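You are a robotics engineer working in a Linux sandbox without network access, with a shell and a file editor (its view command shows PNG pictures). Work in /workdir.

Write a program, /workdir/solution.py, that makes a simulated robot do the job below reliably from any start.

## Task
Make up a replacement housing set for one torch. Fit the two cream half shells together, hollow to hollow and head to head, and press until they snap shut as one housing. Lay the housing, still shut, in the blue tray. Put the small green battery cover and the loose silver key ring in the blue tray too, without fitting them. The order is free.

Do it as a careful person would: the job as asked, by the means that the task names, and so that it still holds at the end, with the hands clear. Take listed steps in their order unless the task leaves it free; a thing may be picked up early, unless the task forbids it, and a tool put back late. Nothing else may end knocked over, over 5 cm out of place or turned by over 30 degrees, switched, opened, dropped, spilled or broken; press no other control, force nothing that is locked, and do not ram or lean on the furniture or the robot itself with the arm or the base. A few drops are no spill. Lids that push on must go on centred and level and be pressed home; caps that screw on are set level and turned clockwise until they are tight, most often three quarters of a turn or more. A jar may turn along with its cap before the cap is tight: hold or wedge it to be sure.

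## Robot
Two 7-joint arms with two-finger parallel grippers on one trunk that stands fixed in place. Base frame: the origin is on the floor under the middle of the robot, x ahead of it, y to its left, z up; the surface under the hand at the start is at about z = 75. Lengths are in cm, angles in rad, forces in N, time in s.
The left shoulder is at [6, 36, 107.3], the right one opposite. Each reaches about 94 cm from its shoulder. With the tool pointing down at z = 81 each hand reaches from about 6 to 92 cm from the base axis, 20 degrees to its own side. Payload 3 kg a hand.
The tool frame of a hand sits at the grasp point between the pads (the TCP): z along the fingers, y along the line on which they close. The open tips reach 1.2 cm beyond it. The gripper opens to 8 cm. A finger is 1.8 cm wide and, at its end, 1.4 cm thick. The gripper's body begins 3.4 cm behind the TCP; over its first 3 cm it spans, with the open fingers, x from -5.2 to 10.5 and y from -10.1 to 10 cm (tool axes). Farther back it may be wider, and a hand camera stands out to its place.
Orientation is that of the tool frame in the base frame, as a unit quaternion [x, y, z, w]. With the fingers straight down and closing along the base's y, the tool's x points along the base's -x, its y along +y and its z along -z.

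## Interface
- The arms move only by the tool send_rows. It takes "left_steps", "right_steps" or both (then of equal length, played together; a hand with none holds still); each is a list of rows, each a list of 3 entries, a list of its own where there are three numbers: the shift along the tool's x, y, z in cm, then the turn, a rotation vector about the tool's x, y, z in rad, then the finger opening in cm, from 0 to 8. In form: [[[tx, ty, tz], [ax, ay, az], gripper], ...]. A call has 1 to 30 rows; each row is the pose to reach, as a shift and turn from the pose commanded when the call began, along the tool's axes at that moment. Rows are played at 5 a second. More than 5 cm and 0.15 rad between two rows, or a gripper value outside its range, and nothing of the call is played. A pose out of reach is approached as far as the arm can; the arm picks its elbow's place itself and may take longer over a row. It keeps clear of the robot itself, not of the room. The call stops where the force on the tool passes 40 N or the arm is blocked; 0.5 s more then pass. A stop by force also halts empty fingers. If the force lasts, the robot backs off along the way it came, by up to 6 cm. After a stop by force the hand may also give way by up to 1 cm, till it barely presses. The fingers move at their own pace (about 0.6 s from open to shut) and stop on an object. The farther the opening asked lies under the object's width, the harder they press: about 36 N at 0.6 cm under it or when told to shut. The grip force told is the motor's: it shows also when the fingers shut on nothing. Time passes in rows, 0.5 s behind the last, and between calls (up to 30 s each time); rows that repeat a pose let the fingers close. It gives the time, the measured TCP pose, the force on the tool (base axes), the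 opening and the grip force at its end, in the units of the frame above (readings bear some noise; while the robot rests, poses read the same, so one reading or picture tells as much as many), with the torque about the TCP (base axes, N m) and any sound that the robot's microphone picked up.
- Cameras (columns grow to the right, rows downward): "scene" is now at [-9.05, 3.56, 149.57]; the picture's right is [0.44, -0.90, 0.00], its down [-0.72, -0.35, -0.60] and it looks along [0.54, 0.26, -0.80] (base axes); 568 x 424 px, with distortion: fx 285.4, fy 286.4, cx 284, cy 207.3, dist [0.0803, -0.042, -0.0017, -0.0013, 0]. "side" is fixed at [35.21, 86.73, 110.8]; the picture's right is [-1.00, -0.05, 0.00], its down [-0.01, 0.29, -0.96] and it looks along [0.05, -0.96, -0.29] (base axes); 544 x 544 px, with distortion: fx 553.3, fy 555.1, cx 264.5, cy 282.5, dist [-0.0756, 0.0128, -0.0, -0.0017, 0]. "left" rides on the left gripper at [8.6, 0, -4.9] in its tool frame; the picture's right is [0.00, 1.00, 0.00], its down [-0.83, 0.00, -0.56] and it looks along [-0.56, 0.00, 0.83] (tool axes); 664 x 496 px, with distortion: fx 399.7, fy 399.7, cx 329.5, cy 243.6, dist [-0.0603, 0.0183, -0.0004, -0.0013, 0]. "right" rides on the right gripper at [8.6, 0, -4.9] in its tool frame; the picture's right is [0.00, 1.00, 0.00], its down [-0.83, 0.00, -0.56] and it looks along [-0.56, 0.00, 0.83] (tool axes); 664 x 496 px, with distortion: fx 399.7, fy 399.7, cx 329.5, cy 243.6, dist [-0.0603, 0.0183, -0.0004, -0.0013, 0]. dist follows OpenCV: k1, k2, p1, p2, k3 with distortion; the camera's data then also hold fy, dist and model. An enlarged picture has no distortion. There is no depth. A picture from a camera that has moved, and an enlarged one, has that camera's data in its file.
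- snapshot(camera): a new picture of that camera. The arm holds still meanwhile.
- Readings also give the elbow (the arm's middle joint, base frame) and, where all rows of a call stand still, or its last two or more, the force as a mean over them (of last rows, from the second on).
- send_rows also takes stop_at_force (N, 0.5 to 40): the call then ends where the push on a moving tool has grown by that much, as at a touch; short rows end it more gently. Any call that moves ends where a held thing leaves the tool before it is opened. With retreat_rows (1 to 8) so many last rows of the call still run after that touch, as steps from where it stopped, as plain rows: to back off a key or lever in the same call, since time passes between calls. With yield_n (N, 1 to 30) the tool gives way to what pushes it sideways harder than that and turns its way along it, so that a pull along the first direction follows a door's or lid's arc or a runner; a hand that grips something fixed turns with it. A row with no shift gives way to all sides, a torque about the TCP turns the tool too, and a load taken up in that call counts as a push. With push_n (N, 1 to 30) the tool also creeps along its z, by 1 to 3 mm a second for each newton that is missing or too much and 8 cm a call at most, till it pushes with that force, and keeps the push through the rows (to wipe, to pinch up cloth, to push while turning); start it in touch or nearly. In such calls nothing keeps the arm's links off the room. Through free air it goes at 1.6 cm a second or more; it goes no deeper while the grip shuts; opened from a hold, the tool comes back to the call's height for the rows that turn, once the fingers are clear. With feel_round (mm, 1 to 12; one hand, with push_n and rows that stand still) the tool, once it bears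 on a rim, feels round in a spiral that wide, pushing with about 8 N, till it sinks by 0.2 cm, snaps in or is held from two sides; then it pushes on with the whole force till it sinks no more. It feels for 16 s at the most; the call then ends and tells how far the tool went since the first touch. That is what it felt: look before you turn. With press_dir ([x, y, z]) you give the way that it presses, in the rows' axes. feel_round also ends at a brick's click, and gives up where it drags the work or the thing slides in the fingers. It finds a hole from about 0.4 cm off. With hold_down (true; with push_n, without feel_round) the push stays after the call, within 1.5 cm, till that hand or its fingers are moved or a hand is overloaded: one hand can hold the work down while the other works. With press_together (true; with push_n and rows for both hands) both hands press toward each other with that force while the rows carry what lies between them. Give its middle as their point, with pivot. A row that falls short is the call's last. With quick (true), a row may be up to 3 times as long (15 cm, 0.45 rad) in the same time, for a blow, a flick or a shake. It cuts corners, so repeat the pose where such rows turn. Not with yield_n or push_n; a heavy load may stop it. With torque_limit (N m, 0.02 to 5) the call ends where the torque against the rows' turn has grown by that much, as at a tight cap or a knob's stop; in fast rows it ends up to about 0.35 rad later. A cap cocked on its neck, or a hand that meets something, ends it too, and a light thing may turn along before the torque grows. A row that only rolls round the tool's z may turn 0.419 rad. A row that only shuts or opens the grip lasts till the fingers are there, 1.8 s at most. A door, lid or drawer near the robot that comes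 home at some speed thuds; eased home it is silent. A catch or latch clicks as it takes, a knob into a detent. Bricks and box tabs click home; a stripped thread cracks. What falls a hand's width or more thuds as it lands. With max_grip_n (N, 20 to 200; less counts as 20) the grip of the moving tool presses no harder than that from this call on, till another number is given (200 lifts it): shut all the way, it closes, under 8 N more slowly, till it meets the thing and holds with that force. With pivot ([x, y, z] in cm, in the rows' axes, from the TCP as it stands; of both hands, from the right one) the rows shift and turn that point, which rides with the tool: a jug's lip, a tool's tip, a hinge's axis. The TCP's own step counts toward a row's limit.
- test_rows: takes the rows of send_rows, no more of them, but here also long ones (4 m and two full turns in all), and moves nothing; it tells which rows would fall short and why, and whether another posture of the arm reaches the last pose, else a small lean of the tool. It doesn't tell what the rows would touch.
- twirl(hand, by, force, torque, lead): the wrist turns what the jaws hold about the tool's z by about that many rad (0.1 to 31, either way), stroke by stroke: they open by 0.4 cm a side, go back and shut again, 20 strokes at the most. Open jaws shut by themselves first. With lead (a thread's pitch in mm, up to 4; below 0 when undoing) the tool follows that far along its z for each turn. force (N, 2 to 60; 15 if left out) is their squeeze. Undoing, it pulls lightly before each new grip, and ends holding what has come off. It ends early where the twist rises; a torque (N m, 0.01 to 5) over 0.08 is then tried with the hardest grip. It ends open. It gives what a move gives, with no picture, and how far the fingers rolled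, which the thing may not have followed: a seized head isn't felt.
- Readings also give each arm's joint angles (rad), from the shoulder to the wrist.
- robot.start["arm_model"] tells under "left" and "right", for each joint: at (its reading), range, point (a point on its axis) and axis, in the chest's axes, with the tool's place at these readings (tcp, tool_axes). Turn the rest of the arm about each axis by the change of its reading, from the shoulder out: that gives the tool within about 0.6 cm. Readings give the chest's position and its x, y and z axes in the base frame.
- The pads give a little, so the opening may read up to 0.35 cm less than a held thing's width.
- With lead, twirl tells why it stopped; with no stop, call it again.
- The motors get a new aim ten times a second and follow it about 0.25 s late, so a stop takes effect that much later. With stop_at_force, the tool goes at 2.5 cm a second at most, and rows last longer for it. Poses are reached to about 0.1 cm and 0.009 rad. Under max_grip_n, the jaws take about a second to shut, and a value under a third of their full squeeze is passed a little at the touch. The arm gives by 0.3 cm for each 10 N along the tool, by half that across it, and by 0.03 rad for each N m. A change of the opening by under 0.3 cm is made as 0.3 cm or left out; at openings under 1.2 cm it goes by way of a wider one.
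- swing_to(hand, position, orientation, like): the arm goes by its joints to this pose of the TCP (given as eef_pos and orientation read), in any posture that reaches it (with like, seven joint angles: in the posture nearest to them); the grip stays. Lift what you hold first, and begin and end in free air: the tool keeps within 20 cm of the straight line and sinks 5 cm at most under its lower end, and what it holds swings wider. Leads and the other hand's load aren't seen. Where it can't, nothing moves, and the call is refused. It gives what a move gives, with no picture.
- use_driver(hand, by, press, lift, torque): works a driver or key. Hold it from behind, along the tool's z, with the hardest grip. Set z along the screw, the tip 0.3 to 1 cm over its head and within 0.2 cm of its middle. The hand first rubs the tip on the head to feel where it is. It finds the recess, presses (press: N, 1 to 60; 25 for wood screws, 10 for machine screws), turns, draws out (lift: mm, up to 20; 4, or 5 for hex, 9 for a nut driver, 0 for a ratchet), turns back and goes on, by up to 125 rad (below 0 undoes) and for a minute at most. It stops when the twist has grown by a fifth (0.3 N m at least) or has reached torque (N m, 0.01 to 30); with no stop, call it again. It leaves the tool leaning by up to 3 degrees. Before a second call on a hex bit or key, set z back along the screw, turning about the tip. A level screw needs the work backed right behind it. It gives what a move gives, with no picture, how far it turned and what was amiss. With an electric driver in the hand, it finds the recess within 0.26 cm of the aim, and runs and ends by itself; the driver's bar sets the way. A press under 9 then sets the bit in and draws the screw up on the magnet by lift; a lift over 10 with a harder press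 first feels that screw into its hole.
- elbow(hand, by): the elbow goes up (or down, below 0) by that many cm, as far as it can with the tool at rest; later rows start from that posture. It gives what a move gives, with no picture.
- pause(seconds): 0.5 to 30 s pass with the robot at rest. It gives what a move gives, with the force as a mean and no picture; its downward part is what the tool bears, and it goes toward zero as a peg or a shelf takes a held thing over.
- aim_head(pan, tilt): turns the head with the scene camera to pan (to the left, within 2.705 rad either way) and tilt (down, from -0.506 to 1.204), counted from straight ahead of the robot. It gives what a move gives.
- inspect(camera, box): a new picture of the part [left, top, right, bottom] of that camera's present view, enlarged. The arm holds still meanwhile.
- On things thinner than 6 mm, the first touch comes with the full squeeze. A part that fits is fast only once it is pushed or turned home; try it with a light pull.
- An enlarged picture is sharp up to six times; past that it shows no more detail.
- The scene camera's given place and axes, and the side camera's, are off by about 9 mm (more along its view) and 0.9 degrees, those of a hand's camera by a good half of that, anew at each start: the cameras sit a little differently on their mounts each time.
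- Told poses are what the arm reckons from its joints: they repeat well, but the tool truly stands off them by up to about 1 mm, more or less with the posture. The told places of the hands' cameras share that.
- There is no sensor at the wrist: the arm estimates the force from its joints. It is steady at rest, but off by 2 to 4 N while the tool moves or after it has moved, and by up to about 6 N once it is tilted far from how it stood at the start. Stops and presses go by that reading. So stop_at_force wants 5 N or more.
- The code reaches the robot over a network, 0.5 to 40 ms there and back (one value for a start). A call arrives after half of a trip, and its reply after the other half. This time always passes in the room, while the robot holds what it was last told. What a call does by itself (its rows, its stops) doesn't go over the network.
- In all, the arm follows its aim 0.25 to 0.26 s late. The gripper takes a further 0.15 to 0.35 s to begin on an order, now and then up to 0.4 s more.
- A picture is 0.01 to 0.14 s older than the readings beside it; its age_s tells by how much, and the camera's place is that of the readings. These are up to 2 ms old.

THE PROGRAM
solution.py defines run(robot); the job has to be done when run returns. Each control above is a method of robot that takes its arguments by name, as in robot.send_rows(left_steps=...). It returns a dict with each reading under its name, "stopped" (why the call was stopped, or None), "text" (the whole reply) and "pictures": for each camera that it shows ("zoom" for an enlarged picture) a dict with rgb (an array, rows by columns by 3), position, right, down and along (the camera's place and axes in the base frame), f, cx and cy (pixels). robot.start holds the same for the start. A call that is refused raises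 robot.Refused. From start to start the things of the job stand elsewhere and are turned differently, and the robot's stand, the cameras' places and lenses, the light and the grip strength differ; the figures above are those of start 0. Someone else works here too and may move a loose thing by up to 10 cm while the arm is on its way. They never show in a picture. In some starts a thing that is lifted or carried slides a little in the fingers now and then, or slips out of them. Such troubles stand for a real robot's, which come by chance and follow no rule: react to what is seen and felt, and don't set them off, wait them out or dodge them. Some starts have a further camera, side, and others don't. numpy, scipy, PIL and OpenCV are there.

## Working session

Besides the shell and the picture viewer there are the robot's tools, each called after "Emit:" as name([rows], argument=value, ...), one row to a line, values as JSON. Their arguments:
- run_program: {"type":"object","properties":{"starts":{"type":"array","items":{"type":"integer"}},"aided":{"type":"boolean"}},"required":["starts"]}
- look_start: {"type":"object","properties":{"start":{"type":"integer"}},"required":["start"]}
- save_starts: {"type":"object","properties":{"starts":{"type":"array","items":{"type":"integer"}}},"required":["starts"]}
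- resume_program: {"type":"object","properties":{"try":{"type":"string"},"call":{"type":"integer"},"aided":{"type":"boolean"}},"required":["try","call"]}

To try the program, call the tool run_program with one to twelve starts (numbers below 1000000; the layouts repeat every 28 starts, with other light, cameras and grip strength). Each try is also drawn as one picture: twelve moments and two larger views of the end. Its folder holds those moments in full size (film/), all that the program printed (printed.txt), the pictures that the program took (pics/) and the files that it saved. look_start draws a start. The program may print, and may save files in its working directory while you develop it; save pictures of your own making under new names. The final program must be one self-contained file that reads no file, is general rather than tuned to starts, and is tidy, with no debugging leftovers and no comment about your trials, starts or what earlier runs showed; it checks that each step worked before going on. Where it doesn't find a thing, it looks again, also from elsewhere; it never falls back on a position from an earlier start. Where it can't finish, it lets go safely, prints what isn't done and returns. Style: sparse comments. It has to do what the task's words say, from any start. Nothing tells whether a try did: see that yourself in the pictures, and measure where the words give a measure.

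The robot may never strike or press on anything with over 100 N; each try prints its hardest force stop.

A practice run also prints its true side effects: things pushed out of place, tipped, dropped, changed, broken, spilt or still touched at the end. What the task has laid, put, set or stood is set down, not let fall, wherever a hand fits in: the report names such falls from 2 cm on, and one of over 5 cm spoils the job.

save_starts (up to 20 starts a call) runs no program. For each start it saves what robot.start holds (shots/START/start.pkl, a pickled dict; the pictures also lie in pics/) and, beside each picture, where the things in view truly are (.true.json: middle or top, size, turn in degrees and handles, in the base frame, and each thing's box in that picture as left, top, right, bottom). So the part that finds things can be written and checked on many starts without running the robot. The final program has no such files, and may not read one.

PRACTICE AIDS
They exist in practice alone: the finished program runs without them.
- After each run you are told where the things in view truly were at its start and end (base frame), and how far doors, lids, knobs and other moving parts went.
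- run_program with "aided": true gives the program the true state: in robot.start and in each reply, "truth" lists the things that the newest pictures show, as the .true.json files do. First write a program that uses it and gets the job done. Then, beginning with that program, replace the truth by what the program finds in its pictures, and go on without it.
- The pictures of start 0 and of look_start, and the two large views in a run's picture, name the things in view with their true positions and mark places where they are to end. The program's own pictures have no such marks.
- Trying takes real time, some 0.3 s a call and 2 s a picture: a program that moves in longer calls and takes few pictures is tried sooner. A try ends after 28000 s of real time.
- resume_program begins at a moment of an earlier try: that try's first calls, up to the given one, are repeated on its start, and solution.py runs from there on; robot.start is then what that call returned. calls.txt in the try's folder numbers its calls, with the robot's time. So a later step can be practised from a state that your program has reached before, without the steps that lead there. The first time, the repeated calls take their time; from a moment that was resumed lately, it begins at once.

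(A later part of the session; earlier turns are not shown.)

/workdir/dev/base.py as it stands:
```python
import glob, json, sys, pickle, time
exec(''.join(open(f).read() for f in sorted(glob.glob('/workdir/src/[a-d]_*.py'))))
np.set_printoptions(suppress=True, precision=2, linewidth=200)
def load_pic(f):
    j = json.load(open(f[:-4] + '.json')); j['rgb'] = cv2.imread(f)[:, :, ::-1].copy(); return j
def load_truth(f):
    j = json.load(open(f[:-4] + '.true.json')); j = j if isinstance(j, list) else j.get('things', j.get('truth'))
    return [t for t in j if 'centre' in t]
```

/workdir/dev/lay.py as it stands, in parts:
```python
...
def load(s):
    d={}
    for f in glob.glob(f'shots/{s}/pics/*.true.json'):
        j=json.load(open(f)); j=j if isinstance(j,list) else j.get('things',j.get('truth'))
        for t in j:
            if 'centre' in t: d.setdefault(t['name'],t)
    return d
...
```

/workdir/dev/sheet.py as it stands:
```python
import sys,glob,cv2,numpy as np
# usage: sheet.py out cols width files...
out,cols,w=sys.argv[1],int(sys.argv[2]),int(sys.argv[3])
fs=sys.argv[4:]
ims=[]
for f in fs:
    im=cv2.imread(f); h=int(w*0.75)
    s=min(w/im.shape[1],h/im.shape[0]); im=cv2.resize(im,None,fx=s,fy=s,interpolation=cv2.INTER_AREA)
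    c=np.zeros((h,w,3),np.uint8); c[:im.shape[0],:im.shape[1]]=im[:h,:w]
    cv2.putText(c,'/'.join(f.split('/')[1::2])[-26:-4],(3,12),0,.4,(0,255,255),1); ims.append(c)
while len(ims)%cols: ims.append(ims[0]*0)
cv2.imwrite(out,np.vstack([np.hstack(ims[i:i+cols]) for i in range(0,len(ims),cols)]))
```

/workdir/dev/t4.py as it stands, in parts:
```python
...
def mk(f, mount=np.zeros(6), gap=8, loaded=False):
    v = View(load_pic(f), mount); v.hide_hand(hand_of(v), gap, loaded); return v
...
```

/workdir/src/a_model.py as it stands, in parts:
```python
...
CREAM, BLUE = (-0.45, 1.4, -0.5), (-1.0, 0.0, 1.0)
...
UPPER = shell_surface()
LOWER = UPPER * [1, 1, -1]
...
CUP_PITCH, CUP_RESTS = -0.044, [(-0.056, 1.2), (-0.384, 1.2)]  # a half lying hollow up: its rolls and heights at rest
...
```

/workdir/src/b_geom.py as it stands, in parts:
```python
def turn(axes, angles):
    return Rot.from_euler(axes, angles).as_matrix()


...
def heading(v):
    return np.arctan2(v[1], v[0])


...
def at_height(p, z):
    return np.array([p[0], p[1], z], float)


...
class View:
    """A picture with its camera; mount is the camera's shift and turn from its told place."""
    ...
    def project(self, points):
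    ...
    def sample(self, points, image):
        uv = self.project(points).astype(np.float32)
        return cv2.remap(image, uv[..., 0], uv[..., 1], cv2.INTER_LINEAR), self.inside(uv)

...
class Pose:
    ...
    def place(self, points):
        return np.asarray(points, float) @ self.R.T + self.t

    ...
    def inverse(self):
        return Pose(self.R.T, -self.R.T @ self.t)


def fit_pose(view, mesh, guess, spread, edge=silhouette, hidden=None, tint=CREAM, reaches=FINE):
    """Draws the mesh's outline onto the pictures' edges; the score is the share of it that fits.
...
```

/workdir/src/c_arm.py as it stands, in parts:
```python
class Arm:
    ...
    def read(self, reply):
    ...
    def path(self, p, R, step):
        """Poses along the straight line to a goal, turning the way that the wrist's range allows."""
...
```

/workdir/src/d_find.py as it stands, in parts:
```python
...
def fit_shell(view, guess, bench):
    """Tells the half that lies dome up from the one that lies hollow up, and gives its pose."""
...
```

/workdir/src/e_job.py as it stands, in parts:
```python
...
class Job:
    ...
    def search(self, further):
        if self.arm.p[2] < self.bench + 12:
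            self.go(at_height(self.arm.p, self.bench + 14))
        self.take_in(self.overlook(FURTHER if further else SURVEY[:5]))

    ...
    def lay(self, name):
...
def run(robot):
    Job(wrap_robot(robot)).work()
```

```bash
cd /workdir; for s in 1 3 5; do echo "== $s"; grep -v '^fit\|^   [12][0-9] .*[0-9]  $' runs/017_start$s/log.txt | cut -c1-170; done
```

```text
== 1
cal [ 0.257  0.366 -0.548  0.001  0.002 -0.004] 75.049 568
{'shell': [([57.4, -21.0], 0.87), ([57.5, 2.1], 0.74)], 'cover': [([72.3, -0.8], 0.97)], 'ring': [([62.9, 2.3], 1.0)], 'tray': [([44.5, 22.4], 0.88)]}
pick upper [57.891  2.122 75.056] [90.2  0.  -0. ] ([57.8, 2.0, 75.7], 90.0, 0)
 touch [ 0.059  0.067 -0.039] [-0.8 -0.4  0.6]
 grip [0.049 0.057 0.061] [-0.3  0.  -0.4] 6.24
lower lower [ 57.357 -21.221  76.275] [ 9.2 -2.6 -2.4] 0.86 ([57.3, -21.2, 75.7], 10.0, 4)
  in hand 6.24 [ 0.077  0.127 -0.002] [-0.2  0.   0.1] 0.99
   touch [-0.06  0.02  0.14] [ 0.7 -0.3  0.7] 6.24  : the force on the tool changed by as mu
   20 [ 0.22  0.07 -0.03] [-1.7 -0.4 19.2] 6.22 heard: snap 
tray [44.475 22.429 75.079] [-3. -1. -0.] -0.9 ([44.5, 22.3, 77.0], 171.0, 0)
 down 0.17 [-0.4 -0.7  0.3] 6.24
pick cover [72.687 -0.765 75.049] [-175.2    0.     0. ] ([72.6, -0.9, 75.2], -176.0, 0)
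 touch [ 0.013 -0.045 -0.039] [-0.7 -0.5  0.2]
 grip [ 0.003 -0.025 -0.029] [-0.7 -0.3  0.2] 1.12
tray [44.475 22.429 75.079] [ 2. -6. -0.] 2.2 ([44.5, 22.3, 77.0], 171.0, 0)
 down 0.12 [1.  0.6 0.3] 1.12
pick ring [63.004  2.381 75.049] [31.  0.  0.] ([62.9, 2.2, 75.1], 80.0, 0)
 touch [-0.024  0.039 -0.029] [ 0.3 -1.1 -0.7]
 grip [-0.034  0.049 -0.029] [ 0.3 -1.1 -0.8] 2.36
tray [44.475 22.429 75.079] [3. 0. 0.] -3.6 ([44.2, 22.4, 77.0], 171.0, 0)
 down 0.21 [-0.2 -0.3  2. ] 2.36
check housing [(array([46.9, 23.8, 75.7]), np.float32(0.63))]
check cover [(array([43.2, 28.7, 75. ]), np.float64(0.73))]
check ring [(array([41.3, 23.3, 75. ]), np.float32(0.98))]
== 3
cal [-0.496 -0.504 -0.566  0.004  0.006 -0.002] 75.036 429
{'shell': [([49.0, -24.3], 0.79), ([57.8, -3.0], 0.78)], 'cover': [([64.2, -7.2], 0.97)], 'ring': [([69.4, -8.3], 0.99)], 'tray': [([43.8, 8.9], 0.88)]}
pick upper [58.04  -2.881 75.034] [90. -0. -0.] ([57.8, -3.0, 75.7], 90.0, 0)
 touch [-0.01   0.001  0.004] [-0.9  0.3 -0.6]
 grip [ 0.01  -0.009  0.094] [ 0.5  0.5 -0.9] 6.25
lower lower [ 48.982 -24.415  76.245] [133.1  -2.5  -3.4] 1.0 ([48.8, -24.6, 75.7], 133.0, 4)
  in hand 6.25 [ 0.015 -0.026  0.022] [-0.2  0.2 -0.2] 1.0
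   touch [0.01 0.03 0.15] [ 0.5 -0.4 -1.3] 6.25   the force on the tool changed by as muc
   20 [ 0.27  0.09 -0.06] [-1.9 -0.1 19.4] 6.21 heard: snap 
tray [43.75   8.934 75.054] [ 3. -1. -0.] 15.5 ([43.7, 8.8, 77.0], -159.0, 0)
 down 0.07 [ 1.  -0.4 -1.8] 6.23
pick cover [64.072 -7.274 75.036] [58.6  0.   0. ] ([64.1, -7.2, 75.2], -121.0, 0)
 touch [-0.032 -0.056 -0.046] [-1.7  0.9  0. ]
 grip [-0.002 -0.006 -0.046] [-0.5  2.4  0.2] 1.12
TROUBLE stopped in row 4 (right hand): the held thing left the tool; the commanded pose is now the measured one 69
pick cover [63.922 -7.088 75.036] [84.8  0.   0. ] ([63.8, -7.3, 75.2], -94.0, 173)
 touch [-0.012 -0.042 -0.066] [-1.1 -1.3 -0.5]
 grip [-0.012 -0.042 -0.066] [-0.9 -1.4 -0.4] 1.08
tray [43.75   8.934 75.054] [-1.  5.  0.] 16.1 ([43.7, 8.8, 77.0], -159.0, 0)
 down 0.11 [-0.5  0.6  0.5] 1.08
pick ring [69.206 -8.345 75.036] [1.4 0.  0. ] ([69.2, -8.4, 75.1], 42.0, 0)
 touch [-0.016 -0.035 -0.056] [ 0.4  0.2 -0.2]
 grip [-0.006 -0.035 -0.056] [ 0.5  0.3 -0.3] 2.45
tray [43.75   8.934 75.054] [-3. -3. -0.] 17.8 ([43.8, 8.9, 77.0], -159.0, 0)
 down 0.1 [-1.1  2.  -0.3] 2.45
check housing []
check cover [(array([41. , 13.4, 75. ]), np.float64(0.93))]
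check ring [(array([41.9,  5.4, 75. ]), -1)]
== 5
cal [-0.158  0.167 -0.413 -0.001  0.002  0.001] 74.976 757
{'shell': [([42.7, -36.3], 0.87), ([52.6, -3.5], 0.58)], 'cover': [([60.9, -8.7], 1.0)], 'ring': [([64.2, -20.1], 1.0)], 'tray': [([50.0, 16.8], 0.85)]}
pick upper [52.967 -2.911 74.948] [90.1 -0.   0. ] ([52.8, -3.0, 75.7], 90.0, 0)
 touch [0.033 0.011 0.014] [ 2.1 -1.2  1.4]
 grip [0.043 0.011 0.124] [ 1.6 -0.3  1.5] 6.26
lower lower [ 42.601 -36.357  76.169] [54.1 -2.5 -3. ] 1.0 ([42.5, -36.4, 75.7], 54.0, 4)
  in hand 6.26 [ 0.076  0.026 -0.014] [-0.2  0.2  0. ] 0.99
   touch [0.08 0.08 0.14] [ 0.6 -0.9  1.4] 6.26   the force on the tool changed by as muc
   16 [ 0.15  0.06 -0.02] [-0.5  0.5 16.1] 6.23 heard: snap 
tray [49.967 16.785 74.973] [-3. -1.  0.] 7.9 ([49.9, 16.7, 77.0], 41.0, 0)
 down 0.17 [ 2.  -0.6  3.4] 6.23
pick cover [60.932 -8.754 74.976] [75.  0.  0.] ([60.9, -8.8, 75.2], 75.0, 0)
 touch [-0.032  0.014 -0.006] [ 1.4 -0.1  2.1]
 grip [-0.022  0.034  0.004] [ 1.8 -0.8  0.8] 1.12
tray [49.967 16.785 74.973] [1. 5. 0.] 6.8 ([49.9, 16.7, 77.0], 41.0, 0)
 down 0.11 [ 1.3 -0.3  1.7] 1.12
pick ring [ 64.324 -20.114  74.976] [17.3  0.   0. ] ([64.2, -20.2, 75.1], -120.0, 0)
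 touch [-0.004  0.014  0.004] [1.3 0.1 1.9]
 grip [-0.004  0.014  0.004] [1.2 0.1 1.6] 2.45
TROUBLE stopped in row 14 (right hand): the held thing left the tool; the commanded pose is now the measured one 86
 down 0.39 [1.3 0.6 3.1] 0.0
check housing [(array([47.3, 14.3, 75.7]), np.float32(0.69))]
check cover [(array([47.4, 21.4, 75. ]), np.float64(0.85))]
check ring [(array([54.9, 13.1, 75. ]), np.float32(0.98))]
```

```bash
cd /workdir; echo "== 9"; cut -c1-150 runs/017_start9/log.txt | head -40; echo == 27; grep -v '^fit\|^   [12][0-9] .*[0-9]  $' runs/017_start27/log.txt | cut -c1-150 | head -24; grep snap runs/017_start10/log.txt; head -c 1500 runs/017_start27/calls.txt | tail -5
```

```text
== 9
cal [-0.301 -0.013 -1.022 -0.002  0.009  0.   ] 75.029 816
{'shell': [([54.8, 8.5], 0.87), ([52.1, -3.3], 0.5)], 'cover': [([59.5, -4.9], 0.97)], 'ring': [([67.0, -12.2], 1.0)], 'tray': [([40.4, 28.6], 0.87)]}
fit lower [54.609  8.583 76.241] [-1.9 -2.6 -2.5] 0.87
fit lower [54.598  8.542 76.243] [-1.9 -2.6 -2.5] 0.85
fit upper [52.731 -2.904 75.028] [90.1  0.  -0. ] 1.0
fit upper [52.782 -2.886 75.023] [90.2 -0.   0. ] 0.99
pick upper [52.721 -2.901 75.025] [90.2  0.  -0. ] ([52.8, -3.0, 75.7], 90.0, 0)
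 touch [ 0.029  0.03  -0.019] [-0.4 -1.   0.8]
 grip [0.049 0.02  0.081] [-0.1 -1.6 -0.2] 6.24
TROUBLE stopped in row 9 (right hand): the held thing left the tool; the commanded pose is now the measured one 41
 down 0.99 [0.1 0.4 2.7] 1.44
fit lower [56.275  7.377 76.234] [-1.6 -2.6 -2.8] 0.41
fit upper [54.013  3.113 75.043] [46.8  0.   0. ] 0.72
TROUBLE the upper has moved 53
fit upper [53.915  3.102 75.03 ] [47.8 -0.   0. ] 0.7
fit lower [56.246  7.444 76.232] [-4.  -2.8 -2.9] 0.43
fit lower [56.267  7.426 76.236] [-2.1 -2.6 -2.7] 0.39
fit upper [53.899  3.075 75.029] [47.9 -0.   0. ] 0.69
fit lower [56.229  7.415 76.232] [-3.9 -2.8 -2.8] 0.44
TROUBLE a pose is out of reach 107
TROUBLE a pose is out of reach 112
TROUBLE a pose is out of reach 117
TROUBLE a pose is out of reach 122
TROUBLE a pose is out of reach 127
TROUBLE a pose is out of reach 132
pick ring [ 67.004 -12.147  75.029] [77.3  0.   0. ] ([67.1, -12.3, 75.1], 108.0, 0)
 touch [-0.014 -0.033  0.041] [-1.3 -1.1  1.9]
 grip [-0.014 -0.023  0.031] [-1.3 -0.9  1.3] 2.4
TROUBLE stopped in row 4 (right hand): the held thing left the tool; the commanded pose is now the measured one 145
 down 0.0 [-0.4 -0.8  1.5] 0.0
pick ring [63.73  -9.038 75.029] [65.6  0.   0. ] ([63.8, -9.2, 75.1], 77.0, 179)
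 touch [ 0.03  -0.022  0.031] [-0.3 -0.6  1.3]
 grip [-0.05  -0.042  0.051] [-0.9 -0.3  0.2] 2.4
TROUBLE a pose is out of reach 164
 down 0.87 [ 0.1 -0.7  2.6] 2.37
TROUBLE a pose is out of reach 173
pick ring [ 71.1   -56.492  75.029] [80.2  0.   0. ] ([52.1, 9.2, 75.1], 101.0, 179)
 touch [ 0.16  -0.008  0.701] [-0.6 -0.6  2.9]
TROUBLE the fingers did not reach the bench beside the ring 188
== 27
cal [-0.553 -0.117 -0.001 -0.006 -0.001 -0.004] 75.079 540
{'shell': [([33.9, -19.4], 0.76), ([52.7, 2.0], 0.74)], 'cover': [], 'ring': [([57.9, -28.5], 1.0)], 'tray': [([52.4, 25.3], 0.64)]}
pick upper [52.854  2.066 75.074] [90.2  0.  -0. ] ([52.8, 2.0, 75.7], 90.0, 0)
 touch [-0.074 -0.017 -0.059] [-1.5 -2.1  1.5]
 grip [ 0.006 -0.007  0.081] [-2.2 -1.3 -0.3] 6.24
lower lower [ 34.025 -19.206  76.307] [-72.9  -2.6  -2.3] 0.72 ([34.1, -19.3, 75.7], -72.0, 4)
lower lower [ 34.038 -19.166  76.308] [-72.9  -2.5  -2.3] 0.72 ([34.1, -19.3, 75.7], -72.0, 4)
lower lower [ 34.026 -19.191  76.306] [-72.9  -2.5  -2.4] 0.75 ([34.1, -19.3, 75.7], -72.0, 4)
  in hand 6.24 [-0.163  0.053  0.045] [-0.1  0.1  0.1] 0.96
   touch [-0.03 -0.06  0.12] [-1.3 -0.3 -0.1] 6.24   the force on the tool changed by as muc
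   16 [ 0.07 -0.03 -0.05] [-4.5 -2.2 16. ] 6.24 heard: snap 
tray [52.418 25.302 75.085] [ 3. -0. -0.] -5.8 ([51.7, 25.1, 77.0], 7.0, 0)
 down 0.19 [-1.7 -1.4  2.1] 6.24
TROUBLE a pose is out of reach 108
TROUBLE a pose is out of reach 113
TROUBLE a pose is out of reach 118
TROUBLE a pose is out of reach 123
pick ring [ 57.962 -28.473  75.079] [14.4  0.   0. ] ([57.9, -28.6, 75.1], -125.0, 0)
 touch [-0.012 -0.017 -0.079] [-2.7 -1.1  1.8]
 grip [-0.012 -0.007 -0.079] [-2.5 -0.7  1.2] 2.46
TROUBLE a pose is out of reach 170
 down 0.46 [-0.5 -1.1  1. ] 2.46
TROUBLE a pose is out of reach 179
TROUBLE a pose is out of reach 216
   24 [ 0.31  0.02 -0.01] [-2.9 -0.3 24. ] 6.22 heard: snap 
73 105.6 s send_rows
74 107.8 s send_rows
75 109.7 s send_rows
76 111.4 s send_rows
77 112.4 s send_rows
```

```bash
cd /workdir; ls runs/017_start27/pics/*.png | head -22| tr '\n' ' ' | sed 's/runs.017_start27.pics.//g'; echo; ls runs/017_start9/pics/*.png | head -30 | tr '\n' ' ' | sed 's/runs.017_start9.pics.//g'; python3 - <<'E'
import glob,subprocess
a=sorted(glob.glob('runs/017_start27/pics/*_right.png')); z=sorted(glob.glob('runs/017_start27/pics/*_zoom.png'))
b=sorted(glob.glob('runs/017_start9/pics/*_right.png')); y=sorted(glob.glob('runs/017_start9/pics/*_zoom.png'))
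c=sorted(glob.glob('runs/017_start1/pics/*_right.png'))
subprocess.run(['python3','dev/sheet.py','dev/m.png','3','520',a[3],a[4],z[3],b[3],b[4],b[10],y[5],y[6],c[4]])
E
```

```text
000_left.png 000_right.png 000_scene.png 000_side.png 005_right.png 007_right.png 010_right.png 012_right.png 015_right.png 017_right.png 020_right.png 023_right.png 024_zoom.png 026_right.png 027_zoom.png 029_right.png 030_zoom.png 035_zoom.png 052_zoom.png 055_right.png 056_zoom.png 060_zoom.png 
000_left.png 000_right.png 000_scene.png 000_side.png 005_right.png 007_right.png 010_right.png 012_right.png 015_right.png 017_right.png 020_right.png 023_right.png 024_zoom.png 026_right.png 027_zoom.png 028_zoom.png 031_right.png 032_zoom.png 037_zoom.png 060_right.png 061_zoom.png 062_zoom.png 065_zoom.png 070_right.png 071_zoom.png 072_zoom.png 075_right.png 077_right.png 080_right.png 082_right.png 
```

View /workdir/dev/m.png

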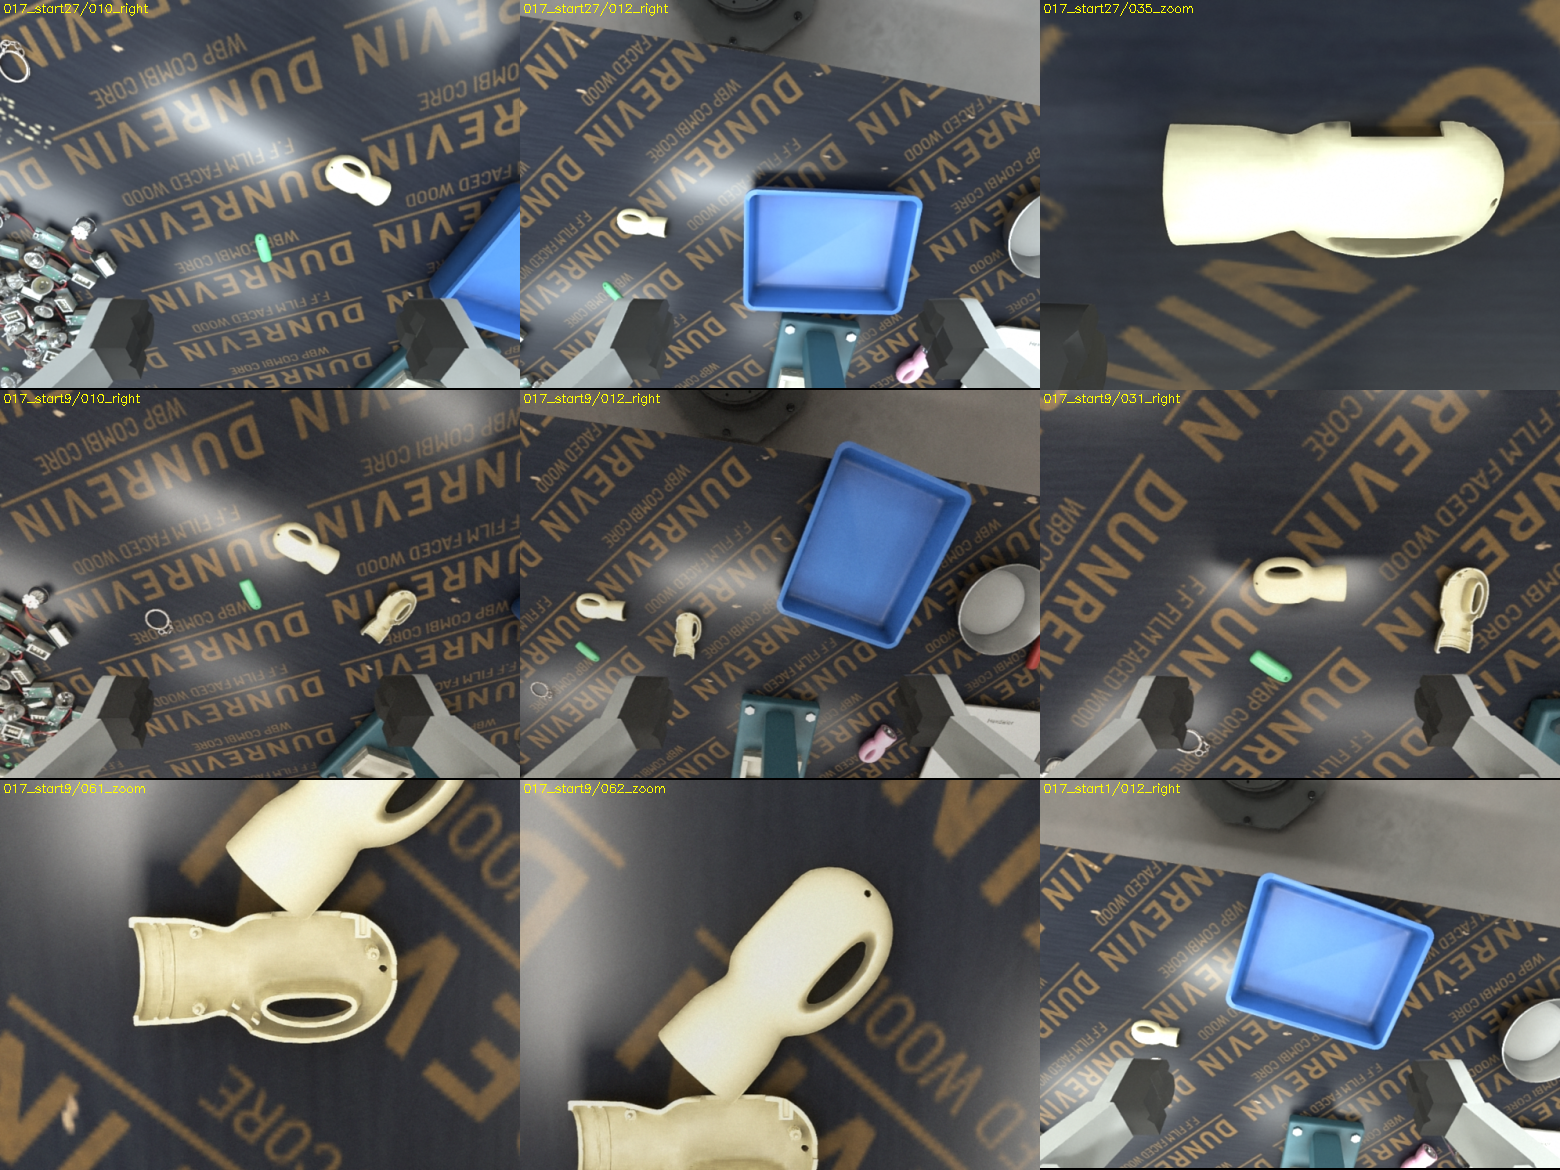

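```bash
cd /workdir; cat > dev/t6.py <<'E'
exec(open('dev/t4.py').read().split("if __name__")[0])
rows=[]
for s in range(28):
    f=glob.glob(f'shots/{s}/pics/*_right.png')[0]; v=mk(f); c=v.rgb.astype(float)
    B=c[:300].reshape(-1,3); g=B[:,1]; dark=np.median(B[(g>np.percentile(g,10))&(g<np.percentile(g,45))],0)
    F=c[v.clear==0]; F=F[(F[:,1]>np.percentile(F[:,1],60))&(F[:,1]<240)]; fin=np.median(F,0)
    t=[t for t in load_truth(f) if t['name']=='battery cover' and 'box' in t]
    if not t: continue
    b=np.array(t[0]['box']).astype(int); C=c[max(b[1],0):b[3],max(b[0],0):b[2]].reshape(-1,3); k=C[:,1]-C[:,0]; cov=np.median(C[k>np.percentile(k,70)],0)
    rows.append(np.r_[s,dark[1],dark[[0,2]]/dark[1],fin[[0,2]]/fin[1],cov[1],cov[[0,2]]/cov[1]])
rows=np.array(rows); print(rows[::2]); print(np.corrcoef(rows[:,[2,3,4,5,7,8]].T))
ims=[]
for f,m,b,g in (('017_start9/pics/061_zoom',[-0.301,-0.013,-1.022,-0.002,0.009,0],75.029,(56.7,7.5,1)),('017_start9/pics/062_zoom',[-0.301,-0.013,-1.022,-0.002,0.009,0],75.029,(54,3,45)),('017_start9/pics/024_zoom',[-0.301,-0.013,-1.022,-0.002,0.009,0],75.029,(54.8,8.6,-2)),('017_start27/pics/052_zoom',[-0.553,-0.117,-0.001,-0.006,-0.001,-0.004],75.079,(34.1,-19.3,-72))):
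    v=View(load_pic('runs/'+f+'.png'),np.array(m))
    n,p=fit_shell(v,Pose(turn('z',np.radians(g[2])),[g[0],g[1],75]),b)
    mesh,e=(UPPER,silhouette) if n=='upper' else (LOWER,rim)
    q=fit_pose(v,mesh,p,[1,1,1,.3,.3,.3],e)
    print(n,p.t,Rot.from_matrix(p.R).as_euler('ZYX',True),p.score,'| free',q.t,Rot.from_matrix(q.R).as_euler('ZYX',True),q.score)
    im=v.rgb[:,:,::-1].copy(); W=p.place(mesh); idx,N=e(v,W)
    for u in v.project(W.reshape(-1,3)[idx]): cv2.circle(im,tuple((u*16).astype(int)),20,(0,0,255),-1,16,4)
    ims.append(cv2.resize(im,(664,496)))
cv2.imwrite('dev/m.png',np.vstack([np.hstack(ims[:2]),np.hstack(ims[2:])]))
E
python3 dev/t6.py
```

```text
[[  0.    69.     1.01   1.09   1.03   0.95 251.     0.63   0.75]
 [  2.    73.     0.99   1.1    1.     0.95 253.     0.66   0.79]
 [  4.    67.     1.03   1.06   1.05   0.91 239.     0.66   0.72]
 [  6.    65.     0.98   1.09   1.01   0.96 249.     0.62   0.74]
 [  8.    61.     1.     1.15   1.01   0.99 230.     0.64   0.79]
 [ 10.    54.     0.96   1.15   0.99   0.99 224.     0.58   0.76]
 [ 12.    57.     0.95   1.16   0.99   0.97 232.     0.61   0.77]
 [ 14.    61.     0.98   1.1    1.01   0.96 221.     0.59   0.71]
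 [ 16.    69.     0.99   1.1    1.01   0.96 253.     0.6    0.74]
 [ 18.    66.     1.     1.12   1.04   0.97 248.     0.62   0.78]
 [ 20.    60.     1.     1.1    1.02   0.96 230.     0.61   0.73]
 [ 22.    61.     1.02   1.08   1.02   0.94 242.     0.62   0.73]
 [ 24.    69.     0.97   1.1    0.99   0.95 252.     0.64   0.77]
 [ 26.    54.     0.96   1.13   0.99   0.97 209.     0.58   0.73]]
[[ 1.   -0.59  0.91 -0.51  0.58 -0.24]
 [-0.59  1.   -0.52  0.88 -0.36  0.53]
 [ 0.91 -0.52  1.   -0.48  0.49 -0.26]
 [-0.51  0.88 -0.48  1.   -0.37  0.5 ]
 [ 0.58 -0.36  0.49 -0.37  1.    0.45]
 [-0.24  0.53 -0.26  0.5   0.45  1.  ]]
lower [56.27  7.39 76.23] [-1.61 -2.64 -2.78] 0.41134751773049644 | free [56.29  7.39 76.21] [ 0.26 -2.19  9.04] 0.950354609929078
upper [54.01  3.12 75.04] [46.84  0.01  0.01] 0.7212121212121212 | free [54.01  3.11 75.28] [46.68 -4.31  3.2 ] 0.9482758620689655
lower [54.6   8.59 76.24] [-1.88 -2.52 -2.58] 0.8723404255319149 | free [54.6   8.61 76.15] [-1.59 -2.35  0.48] 0.9716312056737588
lower [ 34.03 -19.2   76.31] [-72.98  -2.54  -2.32] 0.723404255319149 | free [ 34.04 -19.18  76.24] [-72.07  -2.72   1.03] 0.9290780141843972
```

View /workdir/dev/m.png

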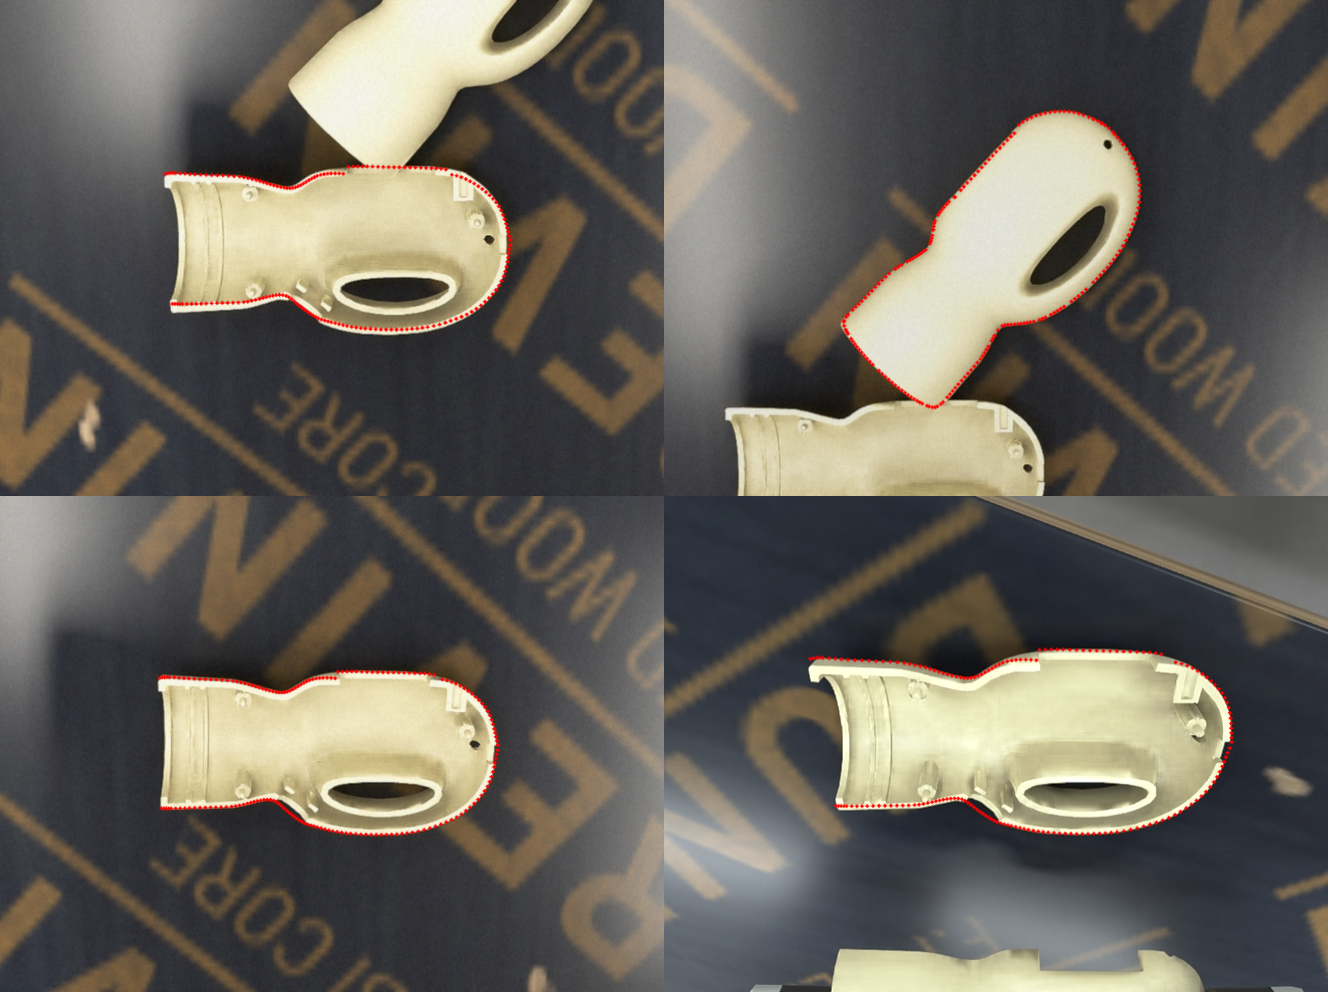

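```bash
cd /workdir; cat > dev/runs.py <<'E'
exec(open('dev/t4.py').read().split("if __name__")[0])
import re
def cal_of(run):
    for f in ('log.txt','printed.txt'):
        try: t=open(f'runs/{run}/{f}').read()
        except: continue
        m=re.search(r'cal \[(.*?)\] (\S+)',t)
        if m: return np.array(m[1].split(),float),float(m[2])
def survey_of(run,n=7):
    m,b=cal_of(run); return [mk(f,m) for f in sorted(glob.glob(f'runs/{run}/pics/*_right.png'))[1:1+n]],b
RUNS=['013_start0','016_start4']+[f'017_start{s}' for s in (1,3,5,9,10,27)]
E
cat > dev/t7.py <<'E'
exec(open('dev/runs.py').read())
sys.path.insert(0,'dev'); import lay
for run in RUNS:
    m,b=cal_of(run); T=lay.load(int(run.split('start')[1])); L=T['lower shell']
    g=Pose(turn('z',np.radians(L['yaw']))@turn('YX',[CUP_PITCH,-.056]),at_height(L['centre'],b+1.2))
    for f in sorted(glob.glob(f'runs/{run}/pics/*_zoom.png'))[:7]:
        v=View(load_pic(f),m)
        if np.linalg.norm(v.project(g.t)-[332,249])>90: continue
        out=[]
        for tint in (CREAM,(-.25,.5,.25),(-.2,.3,.4),(-.3,.8,0)):
            p=fit_pose(v,LOWER,g,[1,1,.03,.01,.005,.3],rim,tint=tint); q=fit_pose(v,LOWER,p,[1,1,1,.3,.3,.3],rim,tint=tint)
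            d=g.inverse()@p
            out.append(f'{d.t[0]:5.2f} {d.t[1]:5.2f} {np.degrees(heading(d.R[:,0])):4.1f} s{p.score:.2f} r{Rot.from_matrix(q.R).as_euler("ZYX",True)[2]:4.1f}')
        if p.score>.3: print(run[4:],f[-12:-9],' | '.join(out))
for run in RUNS:
    V,b=survey_of(run,5); T=lay.load(int(run.split('start')[1]))
    B=np.vstack([v.rgb[::4,::4][v.clear[::4,::4]>0] for v in V]).astype(float); g=B[:,1]
    dark=np.median(B[(g>np.percentile(g,15))&(g<np.percentile(g,45))],0)
    cs=[]
    for v in V:
        c,ok=v.sample(np.array([[at_height(T['battery cover']['centre'],b+.4)]]),v.rgb)
        if ok[0,0] and c[0,0,1]>c[0,0,0]: cs.append(c[0,0])
    print(run,dark,(dark/dark[1])[[0,2]],np.array(cs).tolist())
E
python3 dev/t7.py
```

```text
start0 038  0.02 -0.00  0.1 s1.00 r-3.2 |  0.02 -0.00  0.1 s1.00 r-3.2 |  0.02 -0.00  0.1 s1.00 r-3.2 |  0.02 -0.00  0.1 s1.00 r-3.2
start0 047  0.37  0.28 -5.8 s0.42 r-2.3 |  0.38  0.28 -5.9 s0.36 r-4.3 |  0.38  0.28 -5.9 s0.35 r-3.5 |  0.37  0.28 -5.8 s0.40 r-3.8
start0 049 -0.00 -0.24 -0.1 s0.43 r-9.4 |  0.00 -0.23 -0.1 s0.43 r-9.1 |  0.01 -0.23 -0.1 s0.43 r-8.9 |  0.00 -0.23 -0.1 s0.43 r-9.4
start0 051 -0.04 -0.28 -0.2 s0.41 r-6.7 | -0.03 -0.28 -0.2 s0.40 r-6.9 | -0.02 -0.28 -0.2 s0.40 r-6.9 | -0.03 -0.28 -0.2 s0.41 r-6.9
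start4 025  0.22 -0.06  0.1 s1.00 r-3.6 |  0.22 -0.06  0.1 s1.00 r-3.6 |  0.21 -0.06  0.1 s1.00 r-3.6 |  0.22 -0.06  0.1 s1.00 r-3.6
start4 043  0.17 -0.09 -0.2 s0.94 r-1.9 |  0.17 -0.09 -0.2 s0.94 r-2.1 |  0.17 -0.09 -0.2 s0.94 r-2.2 |  0.17 -0.09 -0.2 s0.94 r-2.0
start1 024  0.10 -0.01 -0.4 s0.96 r-0.3 |  0.10  0.00 -0.2 s0.95 r-1.1 |  0.10  0.00 -0.2 s0.96 r-1.2 |  0.10 -0.00 -0.2 s0.94 r-1.0
start1 027  0.09 -0.02 -0.4 s0.98 r 0.0 |  0.09 -0.01 -0.2 s0.97 r-0.7 |  0.09 -0.01 -0.2 s0.97 r-1.0 |  0.09 -0.01 -0.2 s0.96 r-0.3
start1 049  0.05 -0.03 -0.9 s0.85 r 0.8 |  0.05  0.01 -0.2 s0.94 r-2.3 |  0.05  0.01 -0.2 s0.94 r-2.3 |  0.05  0.00 -0.2 s0.91 r-2.2
start3 024  0.02 -0.27  0.0 s1.00 r-3.8 |  0.02 -0.27  0.0 s1.00 r-3.7 |  0.02 -0.27  0.0 s1.00 r-3.7 |  0.02 -0.27  0.0 s1.00 r-3.7
start3 027  0.01 -0.25  0.0 s1.00 r-3.8 |  0.01 -0.25  0.0 s1.00 r-3.7 |  0.01 -0.25  0.0 s1.00 r-3.7 |  0.01 -0.25  0.0 s1.00 r-3.7
start3 047  0.01 -0.26  0.0 s1.00 r-3.4 |  0.01 -0.26  0.1 s1.00 r-3.3 |  0.01 -0.26  0.1 s1.00 r-3.3 |  0.01 -0.26  0.0 s1.00 r-3.4
start5 024  0.11 -0.06 -0.0 s1.00 r-3.3 |  0.11 -0.07 -0.0 s1.00 r-3.3 |  0.11 -0.07 -0.0 s1.00 r-3.3 |  0.11 -0.07 -0.0 s1.00 r-3.3
start5 027  0.12 -0.06  0.0 s1.00 r-3.4 |  0.12 -0.06  0.0 s1.00 r-3.3 |  0.12 -0.06  0.0 s1.00 r-3.3 |  0.12 -0.06  0.0 s1.00 r-3.3
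start5 046  0.09 -0.06  0.1 s1.00 r-3.1 |  0.09 -0.06  0.1 s1.00 r-3.1 |  0.09 -0.06  0.1 s1.00 r-3.1 |  0.09 -0.06  0.1 s1.00 r-3.1
start9 024 -0.19 -0.01  0.1 s0.87 r 0.5 | -0.19 -0.00  0.4 s0.93 r-1.5 | -0.19 -0.00  0.4 s0.94 r-1.8 | -0.19 -0.00  0.4 s0.93 r-1.4
start9 027 -0.20 -0.05  0.2 s0.84 r 0.4 | -0.20 -0.04  0.4 s0.93 r-1.2 | -0.20 -0.04  0.4 s0.94 r-1.3 | -0.20 -0.05  0.4 s0.90 r-0.9
start10 024 -0.07 -0.13  0.5 s1.00 r-3.5 | -0.07 -0.13  0.5 s1.00 r-3.4 | -0.07 -0.13  0.5 s1.00 r-3.4 | -0.07 -0.13  0.5 s1.00 r-3.5
start10 027 -0.08 -0.12  0.5 s1.00 r-3.5 | -0.08 -0.12  0.5 s1.00 r-3.4 | -0.08 -0.12  0.5 s1.00 r-3.4 | -0.08 -0.12  0.5 s1.00 r-3.4
start10 045 -0.07 -0.14  0.7 s0.99 r-3.2 | -0.07 -0.14  0.7 s0.99 r-3.2 | -0.07 -0.14  0.7 s0.99 r-3.2 | -0.07 -0.14  0.7 s0.99 r-3.2
start27 024 -0.14 -0.02 -0.3 s0.76 r 0.9 | -0.14  0.01  0.4 s0.91 r-0.1 | -0.14  0.01  0.4 s0.91 r-1.2 | -0.14 -0.01  0.2 s0.87 r 1.3
start27 027 -0.14  0.01  0.3 s0.84 r 1.2 | -0.14  0.02  0.4 s0.94 r-1.5 | -0.14  0.02  0.4 s0.96 r-2.1 | -0.14  0.02  0.4 s0.91 r-1.2
start27 052 -0.12 -0.04 -1.0 s0.72 r 1.0 | -0.12 -0.04 -1.0 s0.72 r 1.0 | -0.12 -0.04 -1.0 s0.72 r 1.0 | -0.12 -0.04 -1.0 s0.72 r 1.0
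start27 056 -0.14 -0.00 -0.2 s0.81 r 0.5 | -0.14  0.02  0.4 s0.94 r-1.2 | -0.14  0.02  0.4 s0.96 r-1.6 | -0.14  0.01  0.4 s0.89 r 0.8
start27 060 -0.15 -0.02 -0.9 s0.72 r 1.0 | -0.15 -0.02 -0.9 s0.72 r 0.9 | -0.15 -0.02 -0.9 s0.72 r 0.9 | -0.15 -0.02 -0.9 s0.72 r 0.9
013_start0 [64. 63. 68.] [1.  1.1] [[159, 235, 184], [182, 253, 204], [160, 226, 179], [190, 254, 210]]
016_start4 [64. 60. 61.] [1.1 1. ] [[165, 219, 171], [134, 211, 147], [212, 255, 213], [176, 248, 187]]
017_start1 [67. 70. 75.] [1.  1.1] [[165, 244, 198], [87, 89, 85]]
017_start3 [72. 71. 75.] [1.  1.1] [[51, 55, 47], [167, 255, 203], [205, 255, 224], [181, 251, 202]]
017_start5 [56. 56. 61.] [1.  1.1] [[143, 232, 176], [164, 223, 181], [141, 223, 168]]
017_start9 [56. 57. 60.] [1.  1.1] [[135, 210, 162], [161, 231, 184], [141, 214, 166], [161, 233, 185]]
017_start10 [60. 62. 70.] [1.  1.1] [[151, 237, 193], [160, 227, 192], [179, 251, 213]]
017_start27 [65. 70. 80.] [0.9 1.1] [[158, 168, 168], [181, 255, 232], [178, 255, 228], [185, 255, 238]]
```

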